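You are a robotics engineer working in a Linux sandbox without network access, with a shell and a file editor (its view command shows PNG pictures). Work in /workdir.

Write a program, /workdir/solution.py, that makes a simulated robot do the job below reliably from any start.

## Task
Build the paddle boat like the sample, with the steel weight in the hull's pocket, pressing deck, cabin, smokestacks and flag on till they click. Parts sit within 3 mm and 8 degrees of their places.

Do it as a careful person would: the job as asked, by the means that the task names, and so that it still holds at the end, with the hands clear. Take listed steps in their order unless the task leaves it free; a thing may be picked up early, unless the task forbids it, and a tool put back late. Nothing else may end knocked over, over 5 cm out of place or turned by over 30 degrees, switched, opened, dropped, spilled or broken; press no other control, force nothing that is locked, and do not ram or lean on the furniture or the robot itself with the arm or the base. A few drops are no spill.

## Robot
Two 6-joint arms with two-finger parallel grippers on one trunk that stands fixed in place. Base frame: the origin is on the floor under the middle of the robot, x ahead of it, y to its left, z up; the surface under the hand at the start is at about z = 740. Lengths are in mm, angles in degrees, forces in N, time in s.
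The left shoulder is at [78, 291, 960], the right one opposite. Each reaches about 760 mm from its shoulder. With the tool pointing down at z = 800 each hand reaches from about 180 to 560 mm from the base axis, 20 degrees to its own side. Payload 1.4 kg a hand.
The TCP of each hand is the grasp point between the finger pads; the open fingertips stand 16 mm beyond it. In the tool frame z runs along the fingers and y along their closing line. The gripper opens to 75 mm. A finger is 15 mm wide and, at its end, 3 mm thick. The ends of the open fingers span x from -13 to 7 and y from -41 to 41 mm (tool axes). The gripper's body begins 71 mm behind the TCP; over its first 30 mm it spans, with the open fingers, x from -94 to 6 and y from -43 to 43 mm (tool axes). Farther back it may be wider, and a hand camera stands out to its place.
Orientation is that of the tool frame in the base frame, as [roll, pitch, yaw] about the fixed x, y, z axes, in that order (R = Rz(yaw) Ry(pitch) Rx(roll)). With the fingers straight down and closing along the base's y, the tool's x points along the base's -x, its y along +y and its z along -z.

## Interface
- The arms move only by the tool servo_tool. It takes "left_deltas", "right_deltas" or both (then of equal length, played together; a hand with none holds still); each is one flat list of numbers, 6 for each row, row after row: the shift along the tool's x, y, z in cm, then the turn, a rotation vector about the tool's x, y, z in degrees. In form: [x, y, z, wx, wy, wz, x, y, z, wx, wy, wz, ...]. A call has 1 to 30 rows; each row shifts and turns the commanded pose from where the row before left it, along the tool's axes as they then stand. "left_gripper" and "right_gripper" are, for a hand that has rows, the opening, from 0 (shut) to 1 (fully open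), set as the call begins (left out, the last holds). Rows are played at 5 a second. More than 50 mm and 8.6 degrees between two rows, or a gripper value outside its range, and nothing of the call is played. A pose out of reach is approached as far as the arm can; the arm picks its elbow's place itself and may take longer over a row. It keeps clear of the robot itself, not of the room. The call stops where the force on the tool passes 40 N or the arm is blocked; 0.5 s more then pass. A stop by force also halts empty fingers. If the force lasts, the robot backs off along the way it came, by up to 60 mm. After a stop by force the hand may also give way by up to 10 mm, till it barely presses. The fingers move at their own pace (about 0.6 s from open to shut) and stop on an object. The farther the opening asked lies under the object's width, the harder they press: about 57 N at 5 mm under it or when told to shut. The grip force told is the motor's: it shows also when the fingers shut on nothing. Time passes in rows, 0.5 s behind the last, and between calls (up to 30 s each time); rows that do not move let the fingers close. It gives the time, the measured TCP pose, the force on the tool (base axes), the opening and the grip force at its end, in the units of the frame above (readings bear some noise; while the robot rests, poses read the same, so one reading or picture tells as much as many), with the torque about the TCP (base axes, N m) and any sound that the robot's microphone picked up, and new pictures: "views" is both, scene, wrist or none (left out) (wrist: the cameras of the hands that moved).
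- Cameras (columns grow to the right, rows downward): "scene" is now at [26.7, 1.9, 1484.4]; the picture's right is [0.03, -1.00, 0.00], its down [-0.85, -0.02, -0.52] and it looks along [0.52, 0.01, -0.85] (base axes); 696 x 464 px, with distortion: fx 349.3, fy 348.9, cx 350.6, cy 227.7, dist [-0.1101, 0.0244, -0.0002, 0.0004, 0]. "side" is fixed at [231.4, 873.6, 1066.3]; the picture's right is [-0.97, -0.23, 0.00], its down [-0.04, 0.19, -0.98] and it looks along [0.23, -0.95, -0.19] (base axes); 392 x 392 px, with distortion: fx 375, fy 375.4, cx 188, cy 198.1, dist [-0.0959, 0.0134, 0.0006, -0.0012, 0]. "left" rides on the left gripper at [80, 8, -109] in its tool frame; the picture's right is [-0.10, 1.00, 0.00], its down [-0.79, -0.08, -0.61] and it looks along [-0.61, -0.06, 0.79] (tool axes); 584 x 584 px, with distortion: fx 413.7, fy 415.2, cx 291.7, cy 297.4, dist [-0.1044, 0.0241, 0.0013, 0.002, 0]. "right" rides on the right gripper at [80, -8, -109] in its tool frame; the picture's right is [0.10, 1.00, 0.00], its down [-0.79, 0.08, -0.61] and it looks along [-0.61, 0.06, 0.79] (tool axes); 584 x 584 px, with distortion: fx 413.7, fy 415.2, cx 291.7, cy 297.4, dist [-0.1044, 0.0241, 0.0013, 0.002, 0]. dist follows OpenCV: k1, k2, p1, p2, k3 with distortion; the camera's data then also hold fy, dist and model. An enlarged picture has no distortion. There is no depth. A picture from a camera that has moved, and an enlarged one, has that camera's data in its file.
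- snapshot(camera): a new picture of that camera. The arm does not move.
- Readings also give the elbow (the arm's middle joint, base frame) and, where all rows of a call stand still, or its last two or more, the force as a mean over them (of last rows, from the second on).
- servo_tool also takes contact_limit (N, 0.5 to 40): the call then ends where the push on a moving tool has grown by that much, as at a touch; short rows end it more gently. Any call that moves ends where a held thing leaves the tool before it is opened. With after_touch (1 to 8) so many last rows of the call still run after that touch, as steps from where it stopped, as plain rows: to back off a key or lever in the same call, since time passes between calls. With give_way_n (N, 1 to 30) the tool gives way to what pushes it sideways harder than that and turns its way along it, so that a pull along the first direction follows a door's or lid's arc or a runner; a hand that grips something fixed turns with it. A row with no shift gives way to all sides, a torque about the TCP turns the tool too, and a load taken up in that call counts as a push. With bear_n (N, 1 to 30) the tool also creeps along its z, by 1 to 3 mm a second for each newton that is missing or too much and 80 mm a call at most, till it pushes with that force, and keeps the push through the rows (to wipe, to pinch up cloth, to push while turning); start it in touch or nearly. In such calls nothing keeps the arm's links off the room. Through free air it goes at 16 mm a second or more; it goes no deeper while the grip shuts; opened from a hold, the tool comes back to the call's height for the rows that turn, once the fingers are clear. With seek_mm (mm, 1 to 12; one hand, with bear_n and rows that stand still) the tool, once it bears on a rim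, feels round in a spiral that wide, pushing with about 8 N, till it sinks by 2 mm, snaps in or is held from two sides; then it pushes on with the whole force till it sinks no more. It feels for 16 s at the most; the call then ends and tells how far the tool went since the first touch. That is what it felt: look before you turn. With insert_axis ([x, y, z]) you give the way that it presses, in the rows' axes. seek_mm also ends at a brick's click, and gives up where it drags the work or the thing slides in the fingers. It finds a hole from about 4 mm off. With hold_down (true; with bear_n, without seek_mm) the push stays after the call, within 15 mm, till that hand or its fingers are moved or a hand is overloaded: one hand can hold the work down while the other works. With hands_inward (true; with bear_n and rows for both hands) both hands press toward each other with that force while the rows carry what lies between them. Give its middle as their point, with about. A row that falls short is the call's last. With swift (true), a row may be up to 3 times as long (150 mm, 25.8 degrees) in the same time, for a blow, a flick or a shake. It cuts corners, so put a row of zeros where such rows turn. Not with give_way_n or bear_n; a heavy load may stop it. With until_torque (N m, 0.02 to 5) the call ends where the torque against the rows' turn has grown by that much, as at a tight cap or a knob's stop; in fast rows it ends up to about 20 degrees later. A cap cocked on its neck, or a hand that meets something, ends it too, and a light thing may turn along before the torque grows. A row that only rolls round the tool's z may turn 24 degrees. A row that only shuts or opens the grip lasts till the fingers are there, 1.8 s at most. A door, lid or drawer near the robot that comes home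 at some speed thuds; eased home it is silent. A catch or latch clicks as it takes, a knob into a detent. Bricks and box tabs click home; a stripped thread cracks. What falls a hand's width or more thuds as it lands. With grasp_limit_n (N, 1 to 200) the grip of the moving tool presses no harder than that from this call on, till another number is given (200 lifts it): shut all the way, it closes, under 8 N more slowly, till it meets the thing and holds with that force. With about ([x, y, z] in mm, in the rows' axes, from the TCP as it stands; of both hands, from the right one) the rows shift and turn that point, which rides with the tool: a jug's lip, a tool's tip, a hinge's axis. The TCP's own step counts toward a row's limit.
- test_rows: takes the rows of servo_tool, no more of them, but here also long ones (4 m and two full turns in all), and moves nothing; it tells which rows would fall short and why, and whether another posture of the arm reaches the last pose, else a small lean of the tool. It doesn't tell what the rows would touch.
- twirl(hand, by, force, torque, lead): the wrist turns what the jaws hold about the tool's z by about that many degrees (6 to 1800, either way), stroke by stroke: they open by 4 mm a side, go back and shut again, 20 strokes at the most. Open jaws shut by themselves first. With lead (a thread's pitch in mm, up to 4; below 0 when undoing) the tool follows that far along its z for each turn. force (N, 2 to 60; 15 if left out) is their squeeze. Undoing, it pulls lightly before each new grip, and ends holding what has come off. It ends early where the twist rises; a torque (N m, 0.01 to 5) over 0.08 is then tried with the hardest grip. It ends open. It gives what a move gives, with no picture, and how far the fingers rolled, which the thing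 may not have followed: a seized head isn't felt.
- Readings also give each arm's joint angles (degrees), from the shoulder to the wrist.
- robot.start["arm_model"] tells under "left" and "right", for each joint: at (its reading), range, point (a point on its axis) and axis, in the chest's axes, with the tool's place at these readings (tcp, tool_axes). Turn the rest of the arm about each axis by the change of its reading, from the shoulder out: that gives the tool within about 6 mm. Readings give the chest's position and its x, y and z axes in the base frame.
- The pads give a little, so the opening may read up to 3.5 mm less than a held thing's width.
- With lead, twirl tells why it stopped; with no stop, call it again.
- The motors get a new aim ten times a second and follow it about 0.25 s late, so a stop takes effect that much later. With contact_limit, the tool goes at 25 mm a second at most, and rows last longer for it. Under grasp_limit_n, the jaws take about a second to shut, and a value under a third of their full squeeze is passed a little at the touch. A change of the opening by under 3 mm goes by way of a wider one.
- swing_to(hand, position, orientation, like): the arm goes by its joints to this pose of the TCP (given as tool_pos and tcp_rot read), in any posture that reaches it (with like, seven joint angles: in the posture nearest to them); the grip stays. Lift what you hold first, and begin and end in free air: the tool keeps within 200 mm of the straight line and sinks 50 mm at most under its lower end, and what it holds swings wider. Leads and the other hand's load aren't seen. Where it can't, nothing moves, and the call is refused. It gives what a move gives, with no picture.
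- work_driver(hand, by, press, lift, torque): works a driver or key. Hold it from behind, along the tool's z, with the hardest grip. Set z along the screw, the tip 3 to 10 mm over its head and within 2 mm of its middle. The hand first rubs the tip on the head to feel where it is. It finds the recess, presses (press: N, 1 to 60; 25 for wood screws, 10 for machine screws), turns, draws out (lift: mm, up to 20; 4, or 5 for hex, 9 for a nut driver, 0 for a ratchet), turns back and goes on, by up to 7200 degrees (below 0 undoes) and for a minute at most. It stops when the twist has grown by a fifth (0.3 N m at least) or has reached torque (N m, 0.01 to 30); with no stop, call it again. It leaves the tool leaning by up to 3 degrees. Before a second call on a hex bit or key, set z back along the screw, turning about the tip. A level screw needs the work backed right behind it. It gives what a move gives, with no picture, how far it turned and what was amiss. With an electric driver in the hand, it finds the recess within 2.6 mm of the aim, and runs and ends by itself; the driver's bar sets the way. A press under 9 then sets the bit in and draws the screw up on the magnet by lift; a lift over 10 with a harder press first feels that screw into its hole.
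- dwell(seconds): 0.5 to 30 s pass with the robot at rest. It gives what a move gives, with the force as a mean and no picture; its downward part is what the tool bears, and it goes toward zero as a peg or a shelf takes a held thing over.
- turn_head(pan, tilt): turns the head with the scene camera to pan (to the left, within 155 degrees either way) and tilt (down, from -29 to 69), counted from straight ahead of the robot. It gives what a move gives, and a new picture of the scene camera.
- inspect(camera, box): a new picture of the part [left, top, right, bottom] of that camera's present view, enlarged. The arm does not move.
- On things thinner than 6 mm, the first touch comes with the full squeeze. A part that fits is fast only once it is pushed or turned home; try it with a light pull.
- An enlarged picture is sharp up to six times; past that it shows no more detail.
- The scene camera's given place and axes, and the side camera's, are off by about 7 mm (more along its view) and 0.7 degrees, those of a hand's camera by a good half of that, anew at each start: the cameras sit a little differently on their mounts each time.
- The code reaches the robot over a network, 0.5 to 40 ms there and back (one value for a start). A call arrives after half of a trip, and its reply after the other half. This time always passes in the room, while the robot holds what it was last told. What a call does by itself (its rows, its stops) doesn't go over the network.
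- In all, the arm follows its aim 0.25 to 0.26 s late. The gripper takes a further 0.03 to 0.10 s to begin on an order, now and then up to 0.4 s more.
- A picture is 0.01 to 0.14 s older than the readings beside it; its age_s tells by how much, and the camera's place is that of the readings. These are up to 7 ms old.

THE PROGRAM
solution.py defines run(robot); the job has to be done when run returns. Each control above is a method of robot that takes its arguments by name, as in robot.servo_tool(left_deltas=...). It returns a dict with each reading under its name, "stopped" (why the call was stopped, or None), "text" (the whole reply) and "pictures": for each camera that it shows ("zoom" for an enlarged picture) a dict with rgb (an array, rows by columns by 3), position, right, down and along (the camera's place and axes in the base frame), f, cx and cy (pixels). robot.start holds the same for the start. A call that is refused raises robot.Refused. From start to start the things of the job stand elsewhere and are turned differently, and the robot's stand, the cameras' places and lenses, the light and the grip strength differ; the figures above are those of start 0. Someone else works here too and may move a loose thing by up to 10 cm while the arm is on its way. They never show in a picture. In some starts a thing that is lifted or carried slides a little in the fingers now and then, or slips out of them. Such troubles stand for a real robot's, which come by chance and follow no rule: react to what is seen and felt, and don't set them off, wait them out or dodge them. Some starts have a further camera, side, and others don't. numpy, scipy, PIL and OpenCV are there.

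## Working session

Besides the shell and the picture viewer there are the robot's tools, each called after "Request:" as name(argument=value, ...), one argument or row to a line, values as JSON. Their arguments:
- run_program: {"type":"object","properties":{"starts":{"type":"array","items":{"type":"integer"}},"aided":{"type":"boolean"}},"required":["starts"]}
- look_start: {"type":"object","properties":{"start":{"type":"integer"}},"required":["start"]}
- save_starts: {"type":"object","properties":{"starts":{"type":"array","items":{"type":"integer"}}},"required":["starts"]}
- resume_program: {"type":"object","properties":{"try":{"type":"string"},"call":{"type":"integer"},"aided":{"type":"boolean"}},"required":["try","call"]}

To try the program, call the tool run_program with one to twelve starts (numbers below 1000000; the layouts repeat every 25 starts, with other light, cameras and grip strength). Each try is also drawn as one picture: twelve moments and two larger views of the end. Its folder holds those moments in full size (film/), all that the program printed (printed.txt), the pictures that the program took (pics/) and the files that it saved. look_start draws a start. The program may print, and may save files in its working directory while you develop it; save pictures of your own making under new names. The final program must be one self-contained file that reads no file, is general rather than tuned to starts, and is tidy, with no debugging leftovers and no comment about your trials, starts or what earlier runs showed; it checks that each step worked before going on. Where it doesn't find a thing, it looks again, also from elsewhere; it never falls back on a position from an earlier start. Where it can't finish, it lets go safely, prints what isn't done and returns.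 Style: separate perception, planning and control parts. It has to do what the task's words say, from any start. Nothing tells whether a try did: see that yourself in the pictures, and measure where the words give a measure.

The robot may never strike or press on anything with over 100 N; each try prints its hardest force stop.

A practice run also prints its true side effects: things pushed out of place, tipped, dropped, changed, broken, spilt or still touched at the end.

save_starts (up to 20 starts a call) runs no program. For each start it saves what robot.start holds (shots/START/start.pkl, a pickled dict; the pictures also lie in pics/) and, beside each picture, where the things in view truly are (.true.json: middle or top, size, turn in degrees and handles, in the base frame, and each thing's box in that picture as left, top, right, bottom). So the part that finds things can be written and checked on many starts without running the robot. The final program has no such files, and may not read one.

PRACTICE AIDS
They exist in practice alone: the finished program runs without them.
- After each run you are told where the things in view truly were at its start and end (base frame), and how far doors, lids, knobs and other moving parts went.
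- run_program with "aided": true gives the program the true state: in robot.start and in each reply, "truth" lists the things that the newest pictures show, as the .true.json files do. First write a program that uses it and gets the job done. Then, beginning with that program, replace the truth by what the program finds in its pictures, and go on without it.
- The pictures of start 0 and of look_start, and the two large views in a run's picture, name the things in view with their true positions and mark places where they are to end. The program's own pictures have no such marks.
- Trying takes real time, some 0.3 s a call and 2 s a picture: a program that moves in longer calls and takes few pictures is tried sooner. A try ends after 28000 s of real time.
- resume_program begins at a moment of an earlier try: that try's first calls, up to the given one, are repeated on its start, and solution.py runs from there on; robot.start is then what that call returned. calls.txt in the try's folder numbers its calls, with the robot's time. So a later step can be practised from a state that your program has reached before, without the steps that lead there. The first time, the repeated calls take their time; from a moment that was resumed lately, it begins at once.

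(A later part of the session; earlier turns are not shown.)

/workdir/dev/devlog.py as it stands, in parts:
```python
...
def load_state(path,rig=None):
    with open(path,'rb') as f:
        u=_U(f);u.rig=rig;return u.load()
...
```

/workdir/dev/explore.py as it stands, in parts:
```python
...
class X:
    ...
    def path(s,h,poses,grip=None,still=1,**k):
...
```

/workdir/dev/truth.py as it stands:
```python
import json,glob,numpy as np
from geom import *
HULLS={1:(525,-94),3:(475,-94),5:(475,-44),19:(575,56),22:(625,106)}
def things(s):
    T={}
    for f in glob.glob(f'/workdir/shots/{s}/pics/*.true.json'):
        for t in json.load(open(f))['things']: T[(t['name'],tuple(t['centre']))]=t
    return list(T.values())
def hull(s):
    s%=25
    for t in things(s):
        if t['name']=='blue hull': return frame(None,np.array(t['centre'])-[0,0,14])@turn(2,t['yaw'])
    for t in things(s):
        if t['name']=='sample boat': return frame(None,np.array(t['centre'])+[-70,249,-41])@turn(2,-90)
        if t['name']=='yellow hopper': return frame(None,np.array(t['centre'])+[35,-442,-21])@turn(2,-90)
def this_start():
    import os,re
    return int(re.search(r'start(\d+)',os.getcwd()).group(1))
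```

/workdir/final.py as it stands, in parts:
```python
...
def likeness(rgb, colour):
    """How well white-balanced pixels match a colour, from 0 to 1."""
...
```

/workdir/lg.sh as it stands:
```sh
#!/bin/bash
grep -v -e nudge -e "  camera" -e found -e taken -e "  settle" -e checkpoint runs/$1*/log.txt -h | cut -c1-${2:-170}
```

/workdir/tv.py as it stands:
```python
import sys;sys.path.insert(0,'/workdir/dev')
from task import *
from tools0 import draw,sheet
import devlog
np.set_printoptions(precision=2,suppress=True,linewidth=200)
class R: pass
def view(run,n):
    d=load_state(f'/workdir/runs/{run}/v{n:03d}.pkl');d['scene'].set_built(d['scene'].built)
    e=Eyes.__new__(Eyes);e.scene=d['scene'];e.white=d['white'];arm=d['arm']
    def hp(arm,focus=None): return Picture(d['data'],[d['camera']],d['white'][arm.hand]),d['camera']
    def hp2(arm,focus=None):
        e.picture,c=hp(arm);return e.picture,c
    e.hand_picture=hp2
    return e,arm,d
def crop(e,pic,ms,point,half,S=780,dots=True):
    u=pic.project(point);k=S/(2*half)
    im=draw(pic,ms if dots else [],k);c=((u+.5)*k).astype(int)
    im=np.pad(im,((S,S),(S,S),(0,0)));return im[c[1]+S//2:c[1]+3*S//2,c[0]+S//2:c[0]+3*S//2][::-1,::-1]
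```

```bash
cd /workdir; cat dev/kin.py; cat dev/fit.py
```

```text
import numpy as np
from geom import *

HANDS = ("left", "right")
SIDE = {"left": -1.0, "right": 1.0}
JOINT_LOW = np.array([-148.0, -88.0, 24.0, -88.0, 2.0, -118.0])
JOINT_HIGH = np.array([173.0, 118.0, 175.0, 88.0, 178.0, 118.0])
UPPER_ARM, FOREARM, FOREARM_BEND = 264.0, np.hypot(245.0, 60.0), np.degrees(np.arctan2(60.0, 245.0))
WRIST_LINK, TOOL_LENGTH, TOOL_CRANK = 74.0, 166.3, 44.0
TOOL_DOWN = np.diag([-1.0, 1.0, -1.0, 1.0])


def arm_root(hand):
    return np.array([60.0, -300.0 * SIDE[hand], 960.0])


def arm_links(hand, q):
    """Frames behind each of the six joints, then the tool's frame."""
    s = SIDE[hand]
    steps = (frame(None, arm_root(hand)) @ turn(2, s * q[0]),
             shift(20.0) @ turn(1, q[1]),
             shift(z=UPPER_ARM) @ turn(1, q[2] - 90),
             shift(245.0, 0, 60.0) @ turn(1, q[3] - 90),
             shift(z=-WRIST_LINK) @ turn(0, -s * (q[4] - 90)),
             turn(2, -s * q[5]),
             shift(-TOOL_CRANK, 0, -TOOL_LENGTH) @ TOOL_DOWN)
    links, M = [], np.eye(4)
    for step in steps:
        M = M @ step
        links.append(M)
    return links


def forward(hand, q):
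    return arm_links(hand, q)[-1]


def solve_arm(hand, tools):
    """Joint angles for one tool frame or a stack of them; NaN where the arm is too short."""
    tools = np.asarray(tools)
    s = SIDE[hand]
    x, z, p = tools[..., :3, 0], tools[..., :3, 2], tools[..., :3, 3]
    w = p - TOOL_CRANK * x - TOOL_LENGTH * z - arm_root(hand)
    azimuth = np.arctan2(w[..., 1], w[..., 0])
    out = np.stack([np.cos(azimuth), np.sin(azimuth), 0 * azimuth], -1)
    across = np.stack([-np.sin(azimuth), np.cos(azimuth), 0 * azimuth], -1)
    lean = np.arctan2((z * out).sum(-1), -z[..., 2])
    swing = np.arcsin(np.clip((z * across).sum(-1), -1, 1))
    ahead = out * np.cos(lean)[..., None] + np.sin(lean)[..., None] * np.array([0, 0, 1.0])
    roll = np.arctan2((x * np.cross(z, ahead)).sum(-1), -(x * ahead).sum(-1))
    r = np.hypot(w[..., 0], w[..., 1]) - 20.0 - WRIST_LINK * np.sin(lean)
    h = w[..., 2] + WRIST_LINK * np.cos(lean)
    with np.errstate(invalid="ignore"):
        bend = np.arccos((r * r + h * h - UPPER_ARM ** 2 - FOREARM ** 2) / (2 * UPPER_ARM * FOREARM))
    shoulder = np.degrees(np.arctan2(r, h) - np.arctan2(FOREARM * np.sin(bend), UPPER_ARM + FOREARM * np.cos(bend)))
    elbow = np.degrees(bend) + FOREARM_BEND
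    return np.stack([s * np.degrees(azimuth), shoulder, elbow, 180 - np.degrees(lean) - shoulder - elbow,
                     90 - s * np.degrees(swing), -s * np.degrees(roll)], -1)


def joint_margin(q):
    """Degrees left to the nearest joint limit; very negative out of reach."""
    return np.nan_to_num(np.minimum(q - JOINT_LOW, JOINT_HIGH - q), nan=-999.0).min(-1)


def joint_axes(hand, links):
    s = SIDE[hand]
    axes = [s * links[0][:3, 2], links[1][:3, 1], links[2][:3, 1], links[3][:3, 1], -s * links[4][:3, 0], -s * links[5][:3, 2]]
    return np.array(axes), np.array([link[:3, 3] for link in links[:6]])


def jacobian(hand, q, point):
    """Shift (mm) of a point in the tool's frame, and turn (degrees), for a degree at each joint; in the base's axes."""
    links = arm_links(hand, q)
    axes, origins = joint_axes(hand, links)
    return np.vstack([np.radians(np.cross(axes, apply(links[-1], point) - origins)).T, axes.T])


STIFFNESS = np.radians([80.0, 80.0, 80.0, 10.0, 10.0, 10.0])    # N m for each degree between command and joint
DEAD_BAND = np.array([0.25, 0.8, 0.65, 0.48, 0.42, 0.43])       # degrees of command that friction swallows
BACKLASH = np.array([0.155, 0.04, 0.015, 0.03, 0.07, 0.07])
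FLEX = np.array([0.0, 0.045, 0.03, 0.25, 0.7, 0.0])             # degrees of unread sag for each N m
MASSES = ((1, 1.3, (0, 0, 132)), (2, 1.0, (125, 0, 45)), (3, 0.45, (30, 0, -55)), (4, 0.4, (0, 0, 0)), (5, 0.7, (0, 0, -70)))
# Balls that cover the arm down to the gripper's body: link, middle, radius.
ARM_BALLS = ([(1, (0, 0, z), 55) for z in (0, 70, 140, 200, 264)]
             + [(2, (x, 0, 60 * x / 245), 48) for x in (60, 120, 185, 245)]
             + [(3, (20, 0, -74), 42), (3, (95, 0, -74), 34), (5, (0, 0, -45), 42)])


def sag(hand, q):
    links = arm_links(hand, q)
    axes, origins = joint_axes(hand, links)
    load = np.zeros(6)
    for link, mass, middle in MASSES:
        lever = apply(links[link], middle) - origins[:link + 1]
        load[:link + 1] += 9.81e-3 * mass * (lever[:, 0] * axes[:link + 1, 1] - lever[:, 1] * axes[:link + 1, 0])
    return FLEX * load


def push_offset(hand, q, point, force):
    """How far the joints' commands must lie beyond the joints for a point of the tool to push with a force."""
    return np.degrees(jacobian(hand, q, point)[:3].T @ force) / 1000.0 / STIFFNESS


def arm_balls(hand, q):
    links = arm_links(hand, q)
    return np.array([apply(links[link], middle) for link, middle, _ in ARM_BALLS]), np.array([b[2] for b in ARM_BALLS], float)


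class ArmModel:
    """Where the hand and its camera truly are for given readings, learnt from the camera's sightings of the boats.

    The unknowns are the joints' offsets, the error in the shoulder's place and that in the camera's mount."""

    def __init__(self, hand, base, mount):
        self.hand, self.base, self.rated_mount = hand, base, mount
        self.errors = np.r_[np.zeros(10), -1.0, np.zeros(7)]
        self.covariance = np.diag(np.r_[0.4, 0.4, 0.4, 3, 3, 3, 12, 12, 10, 0.5, 0.5, 0.8, 0.6, 0.6, 0.8, 0.15, 0.15, 0.15] ** 2)

    def footing(self, errors=None):
        errors = self.errors if errors is None else errors
        root = shift(*arm_root(self.hand))
        return self.base @ root @ twist(errors[6:12]) @ inverse(root)

    @property
    def mount(self):
        return self.rated_mount @ twist(self.errors[12:])

    def tool(self, q):
        return self.footing() @ forward(self.hand, q + self.errors[:6] + sag(self.hand, q))

    def rough_joints(self, tools):
        return solve_arm(self.hand, inverse(self.footing()) @ tools) - self.errors[:6]

    def joints(self, tool):
        q = self.rough_joints(tool)
        return q - sag(self.hand, q)

    def expect(self, q):
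        """The camera's pose, its covariance, and how it changes with each unknown."""
        bent = q + sag(self.hand, q)

        def camera(errors):
            return self.footing(errors) @ forward(self.hand, bent + errors[:6]) @ self.rated_mount @ twist(errors[12:])

        M = camera(self.errors)
        J = np.array([untwist(inverse(M) @ camera(self.errors + step)) for step in 0.01 * np.eye(18)]).T / 0.01
        return M, J @ self.covariance @ J.T + np.diag([0.6, 0.6, 0.6, 0.15, 0.15, 0.15]) ** 2, J

    def learn(self, q, seen, covariance):
        """Takes in a camera pose that was fitted with the expected one as its prior."""
        M, expected, J = self.expect(q)
        gain = self.covariance @ J.T @ np.linalg.inv(expected)
        self.errors = self.errors + gain @ untwist(inverse(M) @ seen)
        self.covariance = self.covariance - gain @ (expected - covariance) @ gain.T
        self.covariance += np.diag(np.r_[[0.02] * 6, [0.15] * 3, [0.02] * 3, [0.0] * 6] ** 2)
import numpy as np
import cv2
from geom import *
from shapes import *


class Pose:
    """A frame to be estimated, with its prior: a standard deviation for each of its own six axes, or a covariance."""

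    def __init__(self, M, spread=None):
        self.M, self.prior = M.copy(), M.copy()
        spread = np.asarray(spread, float) if spread is not None else None
        self.information = None if spread is None else np.diag(spread ** -2.0) if spread.ndim == 1 else np.linalg.inv(spread)
        self.covariance = None


def compose(chain):
    M = np.eye(4)
    for link in chain:
        M = M @ (link.M if isinstance(link, Pose) else link)
    return M


def reported_pose(data):
    u, _, vt = np.linalg.svd(np.array([data["right"], data["down"], data["along"]]).T)
    return frame(u @ vt, data["position"])


class Picture:
    """An image with its pinhole model and the chain of frames that places its camera."""

    def __init__(self, data, chain=None, white=(1.0, 1.0, 1.0)):
        self.f, self.centre = float(data["f"]), np.array([data["cx"], data["cy"]], float) - PIXEL_ORIGIN
        rgb = np.ascontiguousarray(data["rgb"])
        if "dist" in data:
            seen = np.array([[self.f, 0, self.centre[0]], [0, data["fy"], self.centre[1]], [0, 0, 1]])
            ideal = np.array([[self.f, 0, self.centre[0]], [0, self.f, self.centre[1]], [0, 0, 1]])
            rgb = cv2.undistort(rgb, seen, np.asarray(data["dist"], float), None, ideal)
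        self.rgb = rgb
        self.size = np.array(rgb.shape[1::-1])
        self.image = cv2.GaussianBlur(rgb.astype(np.float32) / np.float32(white), (0, 0), 0.7)
        self.reported = reported_pose(data)
        self.chain = chain if chain is not None else [self.reported]

    @property
    def camera(self):
        return compose(self.chain)

    def pixels(self, local):
        return local[..., :2] / np.maximum(local[..., 2:], 1.0) * self.f + self.centre

    def project(self, points):
        return self.pixels(apply(inverse(self.camera), points))

    def rays(self, pixels):
        flat = (np.asarray(pixels, float) - self.centre) / self.f
        return unit(np.concatenate([flat, np.ones_like(flat[..., :1])], -1))

    def inside(self, pixels, margin=0.0):
        return ((pixels >= margin) & (pixels <= self.size - 1 - margin)).all(-1)

    def sample(self, pixels):
        pixels = pixels.astype(np.float32)
        return cv2.remap(self.image, pixels[..., 0], pixels[..., 1], cv2.INTER_LINEAR, borderMode=cv2.BORDER_REPLICATE)


PIXEL_ORIGIN = 0.5


def ramp(x, low, high):
    return np.clip((x - low) / (high - low), 0.0, 1.0)


def likeness(rgb, colour):
    """How well white-balanced pixels match a colour, from 0 to 1."""
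    r, g, b = rgb[..., 0] + 4, rgb[..., 1] + 4, rgb[..., 2] + 4
    if colour in (BLUE, NAVY):
        return ramp((b - r) / (b + r), 0.08, 0.22)
    if colour == YELLOW:
        return ramp((g - b) / (g + b), 0.12, 0.3) * ramp(g / r, 0.68, 0.76) * ramp(r / g, 0.85, 0.95)
    if colour == RED:
        return ramp((r - g) / (r + g), 0.2, 0.36) * ramp((g - b) / (r - b + 1e-3), 0.3, 0.2)
    if colour == ORANGE:
        return ramp((r - b) / (r + b), 0.38, 0.52) * ramp((g - b) / (r - b + 1e-3), 0.15, 0.25) * ramp(g / r, 0.8, 0.72)
    if colour == GREEN:
        return ramp((g - r) / (g + r), 0.07, 0.2) * ramp(g / b, 1.0, 1.15)
    top, low = np.maximum(np.maximum(r, g), b), np.minimum(np.minimum(r, g), b)
    if colour in (BLACK, GREY):
        return ramp(top, 135.0, 85.0) * ramp(top - low, 45.0, 25.0)
    return ramp((top - low) / (top + low), 0.3 if colour == STEEL else 0.24, 0.14)


class Body:
    """A shape at the end of a chain of frames. One that is not matched only hides others."""

    def __init__(self, shape, chain, matched=True):
        self.shape, self.chain, self.matched = shape, chain, matched

    @property
    def place(self):
        return compose(self.chain)


def cast(picture, bodies, pixels):
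    """Depth, colour and index of the nearest body behind each pixel."""
    rays, camera = picture.rays(pixels), picture.camera
    depth, colour, owner = np.full(len(rays), np.inf), np.full(len(rays), -1), np.full(len(rays), -1)
    for k, body in enumerate(bodies):
        M = inverse(body.place) @ camera
        d, c = body.shape.cast(M[:3, 3], rays @ M[:3, :3].T)
        nearer = d < depth
        depth[nearer], colour[nearer], owner[nearer] = d[nearer], c[nearer], k
    return depth, colour, owner


class Edges:
    """The edge points of a body that a picture should show, and the steps of colour found across them."""

    def __init__(self, picture, body, bodies, limit=400):
        self.picture, self.body = picture, body
        shape, M = body.shape, inverse(picture.camera) @ body.place
        eye = inverse(M)[:3, 3]
        view = unit(eye - shape.points)
        facing_a, facing_b = (shape.normal_a * view).sum(1), (shape.normal_b * view).sum(1)
        outline = facing_a * facing_b < 0
        local = apply(M, shape.points)
        pixels = picture.pixels(local)
        along = picture.pixels(local + 0.5 * shape.tangents @ M[:3, :3].T) - pixels
        span = 2 * np.linalg.norm(along, axis=1)
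        keep = outline | (shape.sharp & (np.minimum(facing_a, facing_b) > 0.08))
        keep &= (local[:, 2] > 10) & (span * local[:, 2] / picture.f > 0.25)
        wanted = keep.sum()
        keep &= picture.inside(pixels, 4)
        index = np.flatnonzero(keep)
        thinning = max(1.0, len(index) / (1.6 * limit))
        index = index[(np.arange(int(len(index) / thinning)) * thinning).astype(int)]
        normals = unit(np.c_[along[index, 1], -along[index, 0]])
        sides = np.concatenate([pixels[index] + k * 1.5 * normals for k in (-1, 1)])
        depth, colour, owner = (a.reshape(2, -1) for a in cast(picture, bodies, sides))
        distance = np.linalg.norm(local[index], axis=1)
        slack = 1.0 + 4.0 * distance / picture.f
        own = owner == bodies.index(body)
        covered = ((depth < distance - slack) & ~own).any(0)
        self.exposed = (1.0 - covered.mean()) * keep.sum() / max(wanted, 1) if len(index) else 0.0
        hidden = (depth < distance - slack).all(0) | covered | ~own.any(0)
        lifted = shape.points[index] + 0.4 * unit(shape.normal_a[index] + shape.normal_b[index])
        hidden |= shape.cast(eye, unit(lifted - eye))[0] < np.linalg.norm(lifted - eye, axis=1) - 0.3
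        shown = ~hidden
        self.index, self.normals, self.sides = index[shown], normals[shown], colour[:, shown]
        self.outline = outline[self.index] | (self.sides[0] != self.sides[1])
        up = np.maximum(shape.normal_a[self.index] @ body.place[2, :3], shape.normal_b[self.index] @ body.place[2, :3])
        mirror = shape.colours[self.index] == STEEL
        self.outline[mirror] = up[mirror] > 0.7
        self.trust = np.where(self.outline, 1.0, np.where(mirror, 0.25, 0.5))
        self.points, self.origins = shape.points[self.index], pixels[self.index]
        self.lengths = (span * shape.lengths)[self.index] * thinning

    def search(self, reach):
        """Rates every pixel within reach across each edge point as the place of that edge."""
        stride = max(1.0, reach / 14.0)
        half = int(np.ceil(reach / stride)) + 3
        steps = np.arange(-half, half + 1) * stride
        line = self.origins[:, None] + steps[None, :, None] * self.normals[:, None]
        aside = np.clip(self.lengths / 3, 1.0, 3.0)[:, None, None] * (self.normals[:, ::-1] * [1, -1])[:, None]
        rgb = sum(self.picture.sample(line + k * aside) for k in (-1, 0, 1)) / 3
        change = rgb[:, 2:] - rgb[:, :-2]
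        bright = change.mean(2)
        step = np.sqrt(bright ** 2 + 0.5 * ((change - bright[..., None]) ** 2).mean(2))
        belief = np.ones_like(step)
        for side, sign in ((0, 1.0), (1, -1.0)):
            differs = self.sides[side] != self.sides[1 - side]
            for colour in np.unique(self.sides[side]):
                rows = self.sides[side] == colour
                if colour in (-1, WOOD):
                    continue
                like = np.pad(likeness(rgb[rows], colour), ((0, 0), (2, 2)), mode="edge")
                near, far = (like[:, :-6], like[:, 6:]) if side == 0 else (like[:, 6:], like[:, :-6])
                fits = 0.5 + 0.5 * near if colour == STEEL else 0.1 + 0.9 * near
                if colour < WHITE or colour == GREY:
                    fits = fits * np.where(differs[rows, None], 1.0 - 0.85 * far, 1.0)
                elif colour == WHITE:
                    fits = fits * np.where((self.sides[1 - side][rows, None] < 0) & (sign * bright[rows] > 0), 0.5, 1.0)
                belief[rows] *= fits
        left, middle, right = step[:, :-2], step[:, 1:-1], step[:, 2:]
        peak = (middle >= left) & (middle > right) & self.picture.inside(line[:, 2:-2], 1)
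        fine = np.clip(0.5 * (left - right) / np.minimum(left - 2 * middle + right, -1e-6), -0.5, 0.5)
        self.offsets = steps[2:-2] + fine * stride
        strength = middle ** 2 / (middle ** 2 + 8.0 ** 2) * (0.4 + 0.6 * middle / (step.max(1, keepdims=True) + 1e-6))
        self.ratings = np.where(peak, strength * belief[:, 1:-1], 0.0)

    def residuals(self, sigma):
        """For each point: how far the best step lies across it, and its weight."""
        now = self.picture.project(apply(self.body.place, self.points))
        miss = self.offsets - ((now - self.origins) * self.normals).sum(1)[:, None]
        weight = self.ratings / (1 + (miss / sigma) ** 2) ** 2
        best = np.arange(len(miss)), weight.argmax(1)
        return miss[best], weight[best] * self.trust

    def jacobians(self):
        """How each point moves across its edge with each free frame of the two chains."""
        camera = self.picture.camera
        world = apply(self.body.place, self.points)
        local = apply(inverse(camera), world)
        pull = np.c_[self.normals, -(self.normals * local[:, :2]).sum(1) / local[:, 2]] * (self.picture.f / local[:, 2:])
        pull = pull @ camera[:3, :3].T
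        for chain, sign in ((self.body.chain, 1.0), (self.picture.chain, -1.0)):
            for k, link in enumerate(chain):
                if isinstance(link, Pose) and link.information is not None:
                    M = compose(chain[:k + 1])
                    yield link, sign * np.c_[pull @ M[:3, :3], np.radians(np.cross(world - M[:3, 3], pull)) @ M[:3, :3]]

    def support(self, sigma=1.5):
        """The share of the outline, by length, that the picture bears out."""
        if not self.outline.any():
            return 0.0
        return float(np.average(ramp(self.residuals(sigma)[1], 0.05, 0.4)[self.outline], weights=self.lengths[self.outline]))


EDGE_NOISE = 1.5


def align(pictures, bodies, reaches=(12.0, 4.0), limit=400):
    """Moves the free frames till the bodies' edges lie on those in the pictures; returns the matches."""
    free = []
    for chain in [p.chain for p in pictures] + [b.chain for b in bodies]:
        free += [link for link in chain if isinstance(link, Pose) and link.information is not None and link not in free]
    matches, normal = [], None
    for reach in reaches:
        matches = [Edges(picture, body, bodies, limit) for picture in pictures for body in bodies if body.matched]
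        matches = [m for m in matches if len(m.index) > 3]
        for match in matches:
            match.search(reach)
        for sigma in np.geomspace(reach * 0.8, max(1.0, reach * 0.2), 7):
            normal, pull = np.zeros((6 * len(free),) * 2), np.zeros(6 * len(free))
            for k, link in enumerate(free):
                own = slice(6 * k, 6 * k + 6)
                normal[own, own] = link.information
                pull[own] = link.information @ untwist(inverse(link.M) @ link.prior)
            for match in matches:
                miss, weight = match.residuals(sigma)
                weight = weight * np.minimum(match.lengths / 6.0, 1.0) / max(EDGE_NOISE, 0.6 * sigma) ** 2
                J = np.zeros((len(miss), len(pull)))
                for link, block in match.jacobians():
                    J[:, 6 * free.index(link):6 * free.index(link) + 6] += block
                normal += J.T @ (J * weight[:, None])
                pull += J.T @ (weight * miss)
            for link, step in zip(free, np.linalg.solve(normal, pull).reshape(-1, 6)):
                link.M = link.M @ twist(step)
    covariance = np.linalg.inv(normal)
    for k, link in enumerate(free):
        link.covariance = covariance[6 * k:6 * k + 6, 6 * k:6 * k + 6]
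    return matches
```

```bash
cd /workdir; ls runs; ./lg.sh 018_start56 150 | grep -v -e sight -e boats | head -150
```

```text
003_start0
004_start0
005_start0
005_start21
005_start8
006_start21
006_start8
007_start0
008_start26
008_start27
008_start28
008_start38
008_start40
008_start41
008_start43
008_start44
008_start47
009_start0
010_start0
010_start33
011_start0
011_start33
012_start33
013_start33
014_start0
015_start0
016_start0
017_start0
018_start33
018_start54
018_start55
018_start56
 10     8 head 0.93
 12    18 mount [-2.6 -0.5 -5.5  0.  -0.   0.2] [99.4 98.5]
 16    29 calibrated left 3 [-0.1  0.   0.  -1.7 -0.6 -0.3 -2.2  5.3 -0.5 -0.  -1.   0.2  0.1  0.1  0.1  0.  -0.  -0. ]
 19    38 mount [-0.6 -0.8  1.4  0.2 -0.3 -0.5] [99.7 98.4]
 23    49 calibrated right 3 [-0.   0.1  0.2  1.8 -0.2  0.8 13.   5.  -1.6 -0.1 -1.  -0.1  0.1  0.   0.   0.1  0.   0. ]
 23    49 PLAN steel weight left 0.57 final True w 18 42.00 34.00 [-189.4  -41.7    5.4] tilt [4.9 5. ]
 31    62 gripped 17.10 18
 36    70 lined 4.62 [-0.5 -0.1  0.4  0.5 -0.1  0.1]
 44    76 lined 4.92 [0.4 0.2 0.1 0.2 0.  0. ]
 46    78 sunk [0. 0.] [-0.7 -0.7  4.  -0.2 -0.1  0.1] [-4.2  2.6  2.3]
 48    80 sunk [0. 0.] [-0.7 -0.7  4.  -0.1 -0.   0. ] [-2.   1.2  3. ]
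 58    88 lined 1.31 [ 0.2 -0.2  3.7  0.1 -0.1 -0.3]
 60    90 sunk [0.2 0. ] [ 1.   1.4  3.9  0.2 -0.1  0.3] [-2.9  1.8  2.3]
 63    93 lined 5.69 [ 0.2 -0.1 -0.7  0.2 -0.2 -0.5]
 65    94 sunk [0.2 0. ] [ 0.1 -0.4  0.4 -0.4  0.2  0.4] [-2.8  1.8  1. ]
 67    96 lowered [ 0.5  0.3 -0.1 -0.  -0.   0.1] [ 5.2 -3.8 -1.2]
 71    99 RESULT steel weight [ 0.9  0.3 -0.6] 0.13 clicked False
 71    99 PLAN paddle wheel axle left 0.43 final True w 6 30.00 30.00 [-306.6 -116.3   18. ] tilt [5.3 5. ]
 78   111 gripped 4.60 6
 83   119 lined 6.32 [-0.9  0.5 -1.3  0.6 -0.3  0. ]
 85   121 sunk [0. 0.] [ 0.2 -1.4  8.  -0.8  0.5 -0. ] [-0.4  0.6  1.4]
 87   123 lowered [ 0.7  0.1 -0.2 -0.  -0.1  0.1] [ 3.8 -2.6  0.7]
 91   127 RESULT paddle wheel axle [ 0.7  0.1 -0.2] 0.19 clicked False
 91   127 PLAN deck left 1.59 final True w 44 68.00 68.00 [-230.3   70.    11.6] tilt [24.5 25. ]
 98   138 gripped 42.90 44
110   151 lined 4.24 [ 0.1 -0.3  0.8  0.4 -0.4  0. ]
112   153 sunk [0. 0.] [-0.1 -0.1  2.1 -0.3  0.3  0. ] [0.6 1.2 2.6]
114   154 sunk [0. 0.] [ 0.1 -0.   1.2 -0.2  0.2  0.1] [-1.2  1.6  1.6]
115   156 lowered [-0.3 -0.3 -0.6  0.  -0.1  0. ] [ 2.1 -2.8  2.4]
116   157 >> heard: snap
116   157 pushed 3.00 [ 0.2  0.2  0.5 -0.  -0.1  0.1] [ 3.8 -4.4  3. ]
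121   161 RESULT deck [-0.1  0.4 -0.2] 0.45 clicked True
121   161 PLAN life ring right 1.49 final True w 28 52.00 52.00 [230.9 -90.1   5. ] tilt [20. 20.]
128   175 gripped 26.40 28
134   184 lined 5.05 [ 0.   0.  -0.   0.7  0.4  0.8]
136   186 sunk [0. 0.] [ 0.8 -0.9 13.8 -1.1 -0.8 -1. ] [-3.7 -4.5  0. ]
138   188 SETBACK the life ring does not show in the hand
145   199 PLAN life ring left 1.90 final True w 28 52.00 52.00 [-103.8  -74.3    4.3] tilt [0. 0.]
152   224 gripped 26.70 28
157   231 lined 3.76 [ 0.3  0.6  1.2  0.2 -0.4  0.1]
159   232 sunk [0. 0.] [-0.9 -1.3 15.  -0.3  0.3 -0.1] [-0.5 -0.2  2.1]
161   235 lowered [-0.8 -1.1  0.1 -0.1  0.2 -0.1] [ 2.4 -2.1  2.7]
164   238 lowered [-0.4 -0.4  0.2  0.   0.2 -0.1] [ 1.7 -1.9  3.2]
168   241 RESULT life ring [-0.2 -0.8 -0.1] 0.15 clicked False
168   241 PLAN cabin left 1.90 final True w 56 75.00 75.00 [-48.7  80.9  15.7] tilt [24.8 25. ]
174   251 gripped 54.80 56
181   258 lined 5.14 [-0.1 -0.1 -0.1  0.1 -0.2  0.1]
183   260 sunk [0. 0.] [-0.3 -0.1  7.8 -0.1  0.2 -0.1] [-1.3  1.6  1.2]
184   262 lowered [-0.5 -0.8 -1.2 -0.3  0.2 -0.1] [ 1.  -0.1  3.8]
185   263 >> heard: snap
185   263 pushed 3.00 [-0.2 -0.3 -0.3 -0.3  0.2 -0.1] [ 2.5 -2.5  4.1]
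190   268 RESULT cabin [ 0.1  0.6 -0.1] 0.23 clicked True
190   268 PLAN smokestack left 0.96 final True w 19 43.00 43.00 [-122.7   79.7   13.5] tilt [24.9 25. ]
196   275 gripped 17.40 19
203   282 lined 5.41 [ 0.8 -0.2 -0.4  0.5 -0.1 -0.5]
211   289 lined 4.10 [-0.   0.2  0.9 -0.3  1.  -0.8]
213   291 sunk [0. 0.] [-0.2 -0.3  5.5  0.4 -1.   0.7] [-2.   1.4  1.9]
214   293 >> heard: snap
214   293 lowered [ 0.  -0.2 -0.3 -0.4  0.2 -0.3] [-3.6  3.9  1. ]
219   297 RESULT smokestack [0.1 0.1 0.2] 0.47 clicked True
219   297 PLAN smokestack right 0.80 final True w 19 35.00 43.00 [-155.4 -160.1    1.5] tilt [14.8 15. ]
228   313 gripped 17.40 19
233   320 lined 5.13 [-0.1 -0.4 -0.1  0.6  0.1  0.1]
235   322 sunk [0. 0.] [ 0.8 -0.6  4.3 -1.  -0.4 -0.1] [-4.  -3.7  0.5]
236   324 lowered [ 0.3 -0.2 -1.8 -0.   0.   0. ] [4.5 3.2 0.8]
237   325 >> heard: snap
237   325 pushed 3.00 [-0.6  0.8  0.3  0.   0.1  0. ] [-3.4 -3.3  1.2]
242   329 RESULT smokestack [ 0.4 -0.2  0.5] 0.39 clicked True
242   329 PLAN flag right 0.57 final True w 16 40.00 40.00 [ 341.9 -103.6   23.4] tilt [15.1 15. ]
248   338 gripped 15.10 16
256   348 lined 3.30 [0.8 0.2 1.7 1.  1.1 0.4]
259   351 lined 6.55 [-0.1 -0.  -1.6  1.   1.3 -0.2]
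261   353 sunk [0. 0.] [-0.  -0.5  6.5 -1.4 -1.6  0.1] [0.4 0.9 2.3]
262   355 lowered [ 0.9 -0.7 -0.5  0.1 -0.   0. ] [5.6 4.4 0.1]
263   356 pushed 3.00 [ 0.7 -0.3 -0.2  0.1 -0.   0. ] [3.3 2.2 3. ]
264   356 pushed 5.00 [ 0.6 -0.2  0.3  0.1 -0.   0. ] [0.8 0.7 4.7]
265   357 pushed 7.00 [0.4 0.2 0.9 0.2 0.  0. ] [3.7 2.3 7.3]
266   358 pushed 9.00 [0.3 0.3 1.3 0.2 0.  0. ] [2.8 1.6 9.4]
267   359 pushed 12.00 [0.3 0.2 1.7 0.2 0.  0. ] [ 3.4  3.1 12. ]
268   360 pushed 15.00 [0.  0.7 2.3 0.2 0.1 0. ] [ 2.7  1.5 14.2]
269   361 pushed 19.00 [-0.5  1.3  3.   0.4  0.2 -0. ] [ 0.9  1.2 16.9]
274   366 RESULT flag [-0.9  0.   0.1] 1.15 clicked False
274   366 SETBACK the flag does not sit right
274   366 PLAN flag right 0.91 final True w 16 40.00 40.00 [50.3  0.  53.8] tilt [4.1 5. ]
282   380 gripped 14.50 16
283   381 lowered [-0.6 -0.3 -0.3  0.1  0.1  0.5] [-4.5 -2.   1.2]
284   382 pushed 3.00 [-0.9 -0.   0.3  0.1  0.2  0.3] [ 0.5 -0.7  2.2]
285   383 >> heard: snap
285   383 pushed 5.00 [-1.6  0.1  1.7  0.1  0.4  0.2] [-0.4 -0.8  4. ]
290   387 RESULT flag [ 1.1  0.4 -1.6] 0.34 clicked True
```

```bash
cd /workdir; cat ov.py; sed -n '/^13[2-9] /p;/^14[0-5] /p' runs/018_start56/log.txt | cut -c1-200; ls runs/018_start56 | head -20; ls runs/018_start56/o13* runs/018_start56/o14*
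```

```text
import cv2,glob,sys
sys.path.insert(0,'dev')
from tools0 import sheet
ns=sys.argv[2:];ims=[cv2.imread(sorted(glob.glob('runs/%s*/o%03d*'%(sys.argv[1],int(n))))[0]) for n in ns]
sheet(ims,3 if len(ims)>4 else 2,450 if len(ims)>4 else 560)
132   183     nudge [ 0.9 -1.9 -0.7  0.2  0.2  0.1] [ 0.   0.6 -0.2 -0.3  0.3 -0. ]
133   184     nudged [ 0.  0.  0. 49.  0. 93.] [-0. -2.  1. 52. -6. 83.]
133   184     nudge [-0.2  0.  -0.3  0.7  0.4  0.8] [ 0.   0.2 -0.1  0.3  0.1  0.3]
133   184   settle 1 [-0.2  0.  -0.3  0.7  0.4  0.8]
134   184 sight life ring 0.67 [-0.  -0.  -0.   0.   0.1  0. ] [61.1 63.6]
134   184   camera [ 0.1 -0.3 -0.2  0.   0.  -0. ]
134   184 lined 5.05 [ 0.   0.  -0.   0.7  0.4  0.8]
136   186 sight life ring 0.63 [-0. -0. -0.  0.  0.  0.] [52.7 63. ]
136   186   camera [ 0.1 -0.   0.2 -0.  -0.   0. ]
136   186 sunk [0. 0.] [ 0.8 -0.9 13.8 -1.1 -0.8 -1. ] [-3.7 -4.5  0. ]
138   188 sight life ring 0.46 [-0.2  0.   0.2  0.1  0.   0. ] [29.4 55.1]
138   188 SETBACK the life ring does not show in the hand
141   193 sight life ring 0.62 [-0.   0.   0.  -0.  -0.1  0. ] [54.9]
141   193   camera [0. 0. 0. 0. 0. 0.]
145   199 sight life ring 0.78 [-0.1 -0.2 -0.1  0.1 -0.2  1.3] [73.9]
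145   199   camera [ 0.   0.1 -0.  -0.   0.   0. ]
145   199 checkpoint cpu 22
145   199 PLAN life ring left 1.90 final True w 28 52.00 52.00 [-103.8  -74.3    4.3] tilt [0. 0.]
c023.pkl
c071.pkl
c091.pkl
c121.pkl
c145.pkl
c168.pkl
c190.pkl
c219.pkl
c242.pkl
c274.pkl
calls.txt
film
film.png
log.txt
o010_survey.jpg
o012_boats.jpg
o012_mount.jpg
o014_boats.jpg
o016_boats.jpg
o019_boats.jpg
runs/018_start56/o131_life_ring.jpg
runs/018_start56/o134_life_ring.jpg
runs/018_start56/o136_life_ring.jpg
runs/018_start56/o138_life_ring.jpg
runs/018_start56/o141_life_ring.jpg
runs/018_start56/o145_life_ring.jpg
runs/018_start56/o148_life_ring.jpg
```

```bash
cd /workdir; python ov.py 018_start56 134 136 138 140
```

```text
Traceback (most recent call last):
  File "/workdir/ov.py", line 4, in <module>
    ns=sys.argv[2:];ims=[cv2.imread(sorted(glob.glob('runs/%s*/o%03d*'%(sys.argv[1],int(n))))[0]) for n in ns]
                                    ~~~~~~~~~~~~~~~~~~~~~~~~~~~~~~~~~~~~~~~~~~~~~~~~~~~~~~~~~^^^
IndexError: list index out of range
```

```bash
cd /workdir; python ov.py 018_start56 134 136 138 141
```

```text
(no output)
```

View /workdir/v/a.png

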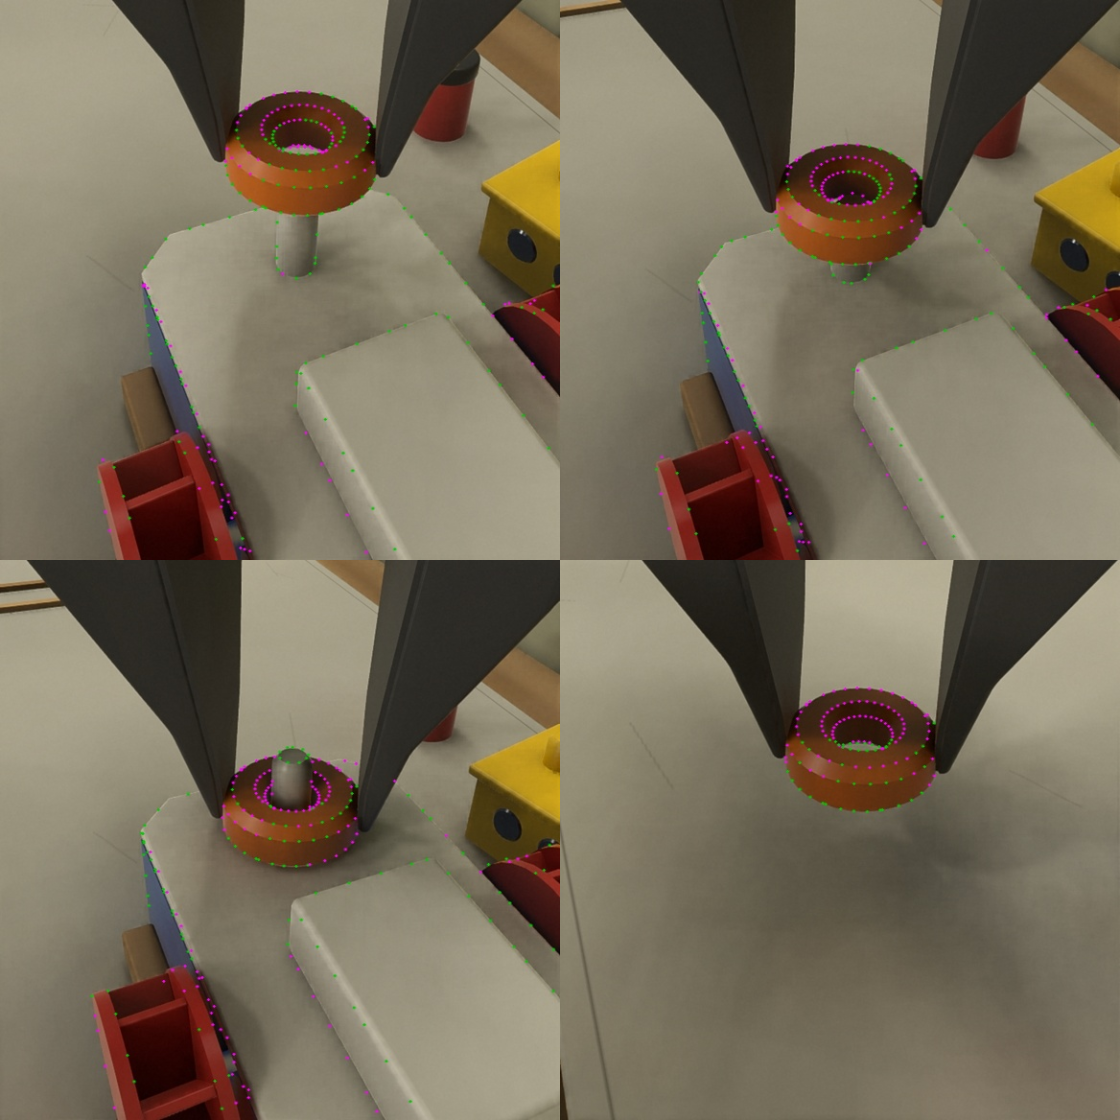

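```bash
cd /workdir; (python t11.py 0 1 2 3 4 5 6 7 8 9 10 11 12 > /tmp/p1.txt 2>&1 &) ; python t11.py 13 14 15 16 17 18 19 20 21 22 23 24 > /tmp/p2.txt 2>&1; sleep 5; cat /tmp/p1.txt /tmp/p2.txt | sed 's/ w[0-9]*//g' | cut -c1-260
```

```text
0 6s ight L0.7(5>5) | axle L1.6(10>10) | deck L3.1(40>40) | ring L2.2(10>10) | abin L1.0(10>10) | tack L0.3(10>10) | tack R1.2(25>25) | flag R1.3(5>5)
1 8s ight R1.9(15>15) | axle R3.0(44>20) | deck L3.8(40>40) | ring R2.7(25>25) | abin L7.8(50>50) R1.5(20>20) | tack R0.8(20>20) | tack R0.8(20>20) | flag R0.7(0>0)
2 13s ight FAIL | axle R2.7(33>10) | deck R2.0(20>20) | ring R2.2(0>0) | abin R3.4(35>35) | tack R0.1(0>0) | tack R0.1(5>5) | flag R1.1(25>25)
3 13s ight R0.7(5>5) | axle R2.7(42>15) | deck FAIL | ring R2.6(10>10) | abin L0.1(0>0) R0.7(5>5) | tack R0.3(10>10) | tack R0.8(20>20) | flag R0.3(0>0)
4 15s ight L3.4(25>25) | axle L3.0(27>25) | deck L3.5(40>40) L5.0(20>20) | ring L4.9(40>40) | abin L2.6(25>25) | tack L3.3(40>40) | tack R3.3(40>40) | flag R3.9(35>35)
5 12s ight R1.2(15>15) | axle L2.4(22>20) | deck L1.3(25>25) L2.1(20>20) | ring L2.4(20>20) | abin L3.0(35>35) | tack R0.6(15>15) | tack R0.4(15>15) | flag FAIL
6 5s ight L0.6(5>5) | axle L1.6(5>5) | deck L1.6(25>25) | ring R2.4(20>20) | abin L2.0(25>25) | tack L0.2(5>5) | tack L1.0(25>25) | flag R0.6(15>15)
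7 7s ight R2.2(5>5) | axle R3.2(42>15) | deck L3.8(40>40) | ring R2.6(25>25) | abin R2.1(25>25) | tack R0.8(20>20) | tack R0.8(20>20) | flag R0.8(5>5)
8 6s ight L1.5(15>15) | axle L2.1(20>20) | deck L1.2(20>20) | ring L3.5(30>30) | abin L2.0(25>25) | tack L1.0(25>25) | tack R2.1(30>30) | flag R1.8(25>25)
9 4s ight R7.7(45>45) | axle L1.8(18>15) | deck L2.4(35>35) | ring R2.9(25>25) | abin L1.5(15>15) | tack L0.5(15>15) | tack L0.8(20>20) | flag R0.8(5>5)
10 18s ight L4.2(35>35) | axle L1.8(10>10) | deck L0.6(10>10) | ring R3.5(35>35) | abin L7.8(50>50) L1.1(15>15) | tack L0.2(10>10) | tack L0.8(15>15) | flag R4.8(30>30)
11 10s ight R2.9(41>25) | axle R4.2(41>30) | deck L1.4(25>25) L3.9(35>35) | ring L3.0(30>30) | abin L3.0(30>30) | tack R1.1(25>25) | tack R1.1(20>20) | flag R1.5(5>5)
12 9s ight L3.1(5>20) | axle L2.9(27>25) | deck FAIL | ring L3.0(25>25) | abin L2.6(25>25) | tack R0.2(10>10) L1.5(30>30) | tack L2.5(30>30) | flag R3.4(35>35)
13 7s ight R1.5(15>15) | axle R2.6(40>0) | deck R4.1(25>25) R1.5(20>20) | ring R2.2(10>10) | abin R0.5(0>0) | tack R0.1(5>5) | tack R0.1(0>0) | flag R0.7(15>15)
14 5s ight L1.6(15>15) | axle L4.8(39>45) | deck L2.0(25>25) | ring L2.4(20>20) | abin L1.6(20>20) | tack L0.7(20>20) | tack L1.2(25>25) | flag R1.8(25>25)
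15 8s ight R7.4(45>45) | axle R1.5(0>0) | deck R5.6(45>45) R1.3(0>0) | ring R2.2(10>10) | abin R9.0(55>55) R0.5(5>5) | tack R0.1(5>5) | tack R0.1(0>0) | flag R0.5(0>0)
16 13s ight FAIL | axle R3.6(31>30) | deck L4.5(45>45) | ring L3.6(35>35) | abin L4.9(40>40) | tack R2.0(30>30) | tack R2.1(30>30) | flag R2.3(30>30)
17 27s ight L5.2(40>40) | axle L4.7(41>40) | deck L4.3(45>45) | ring R6.2(50>50) | abin L0.7(22>0) L4.6(45>45) | tack R3.8(45>45) | tack R4.1(45>45) | flag R1.5(10>10) R4.4(40>40)
18 15s ight FAIL | axle L2.0(20>10) | deck FAIL | ring L3.3(25>25) | abin L1.6(25>25) | tack L0.5(15>15) | tack R0.8(20>20) | flag R0.2(10>10) R0.6(0>0)
19 14s ight L3.3(25>25) | axle L3.1(27>25) | deck L2.0(25>25) L2.8(25>25) | ring R0.6(10>10) L2.8(30>30) | abin L2.8(25>25) | tack FAIL | tack L4.0(40>40) | flag R4.3(45>45)
20 4s ight L3.0(25>25) | axle L2.6(18>15) | deck L1.7(25>25) | ring R2.6(25>25) | abin L1.9(20>20) | tack R0.6(15>15) | tack R0.4(15>15) | flag R1.3(15>15)
21 15s ight L5.5(40>40) | axle R3.5(31>30) | deck L6.1(40>40) | ring R3.9(35>35) | abin L4.3(40>40) | tack R2.0(30>30) | tack R2.1(30>30) | flag R3.5(20>20)
22 20s ight L4.5(35>35) | axle L4.0(36>35) | deck L5.6(40>40) L3.0(35>35) | ring L5.1(45>45) | abin L8.6(50>50) L3.8(35>35) | tack L2.7(40>40) | tack R5.2(50>50) | flag R0.8(10>10) R5.0(45>45)
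23 12s ight L0.8(5>5) | axle L2.0(18>15) | deck L6.1(29>45) L0.9(10>10) | ring L2.2(10>10) | abin FAIL | tack L0.2(10>10) | tack L0.6(15>15) | flag FAIL
24 7s ight L3.0(35>35) | axle L2.1(20>20) | deck FAIL | ring L3.1(18>25) | abin L2.9(35>35) | tack R2.3(35>35) | tack L1.2(20>20) | flag R2.2(25>25)
```

```bash
cd /workdir; cat bench.py; python - <<'E'
import sys;sys.path.insert(0,'dev')
from eyes import *
d=load_state('runs/018_start56/v138.pkl')
im=d['data']['rgb'][::-1,::-1].astype(float)/d['white']['right']
s=im.shape[0]/560
for u,v in [(290,762),(255,775),(325,775),(260,830),(290,850),(235,800),(345,800),(150,1000),(130,1050)]:
    p=im[int((v-560)*s),int(u*s)];r,g,b=p+4;print(p,'%.2f %.2f %.2f'%((r-b)/(r+b),(g-b)/(r-b),g/r),likeness(p,ORANGE),likeness(p,RED))
E
```

```text
from tv import *
import glob,re,eyes,see,os
eyes.log=lambda *a:None
KINDS={k.name.replace(' ','_'):k for k,_ in BUILD_ORDER}
def looks(pat,only=''):
    for f in sorted(glob.glob('runs/%s*/o*.jpg'%pat)):
        run=f.split('/')[1];b=os.path.basename(f);n=int(re.match(r'o(\d+)',b)[1]);name=b[b.index('_')+1:-4]
        if name in KINDS and only in name and os.path.exists(f'runs/{run}/v{n:03d}.pkl'): yield run,n,KINDS[name]
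def setup(run,n,kind):
    e,arm,d=view(run,n);pic,cam=e.hand_picture(arm)
    if arm.held is not None:
        part=arm.held;return e,arm,part,Finder(pic,e.scene.bodies(None,True)+e.hand_bodies(arm,cam)),HELD,[cam,inverse(arm.model.mount)]
    part=min([p for p in e.scene.loose if p.kind is kind],key=lambda p:np.linalg.norm(p.middle-arm.tool[:3,3]))
    return e,arm,part,Finder(pic,e.scene.bodies(part,True)+e.hand_bodies(arm,cam)),None,()
if __name__=='__main__':
  for run,n,kind in looks(sys.argv[1],sys.argv[2] if len(sys.argv)>2 else ''):
    e,arm,part,F,spread,carrier=setup(run,n,kind);cam=F.picture.chain[0];M0=cam.M;out=[]
    for d in ((0,0,0),(22,0,0),(0,22,0) if not carrier else (0,0,22)):
        cam.M=M0;p=F.fit(kind,shift(*d)@part.pose,spread,carrier);m=F.matches[0] if F.matches else None
        place=compose([*carrier,p.pose]);sc=scale_at(F.picture,place[:3,3])
        out.append('%.2f (sup %.2f exp %.2f ov %.2f) mv %4.1f'%(p.score,m.support(max(1.5,kind.blur*sc)),m.exposed,F.overlap(kind,[place])[0] if kind.spot else -1,gap(p.pose,part.pose)[0]) if m else '-')
    print(run[:3],n,kind.name[-5:],'H' if carrier else 'L',' | '.join(out))
[86.5 86.1 83. ] 0.02 0.88 1.00 0.0 0.0
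[53.  35.8 23.6] 0.35 0.42 0.70 0.0 0.0
[55.8 39.7 25.8] 0.33 0.46 0.73 0.0 0.0
[142.3  85.1  58.3] 0.40 0.32 0.61 0.1605839310048425 0.0
[89.3 48.4 22.4] 0.56 0.39 0.56 1.0 0.0
[101.4  55.1  23.6] 0.59 0.41 0.56 1.0 0.0
[72.6 43.5 24.7] 0.45 0.39 0.62 0.5350944634830473 0.0
[61.4 19.3 16.8] 0.52 0.06 0.36 0.0 1.0
[39.1  2.9  2.2] 0.75 0.02 0.16 0.0 1.0
```

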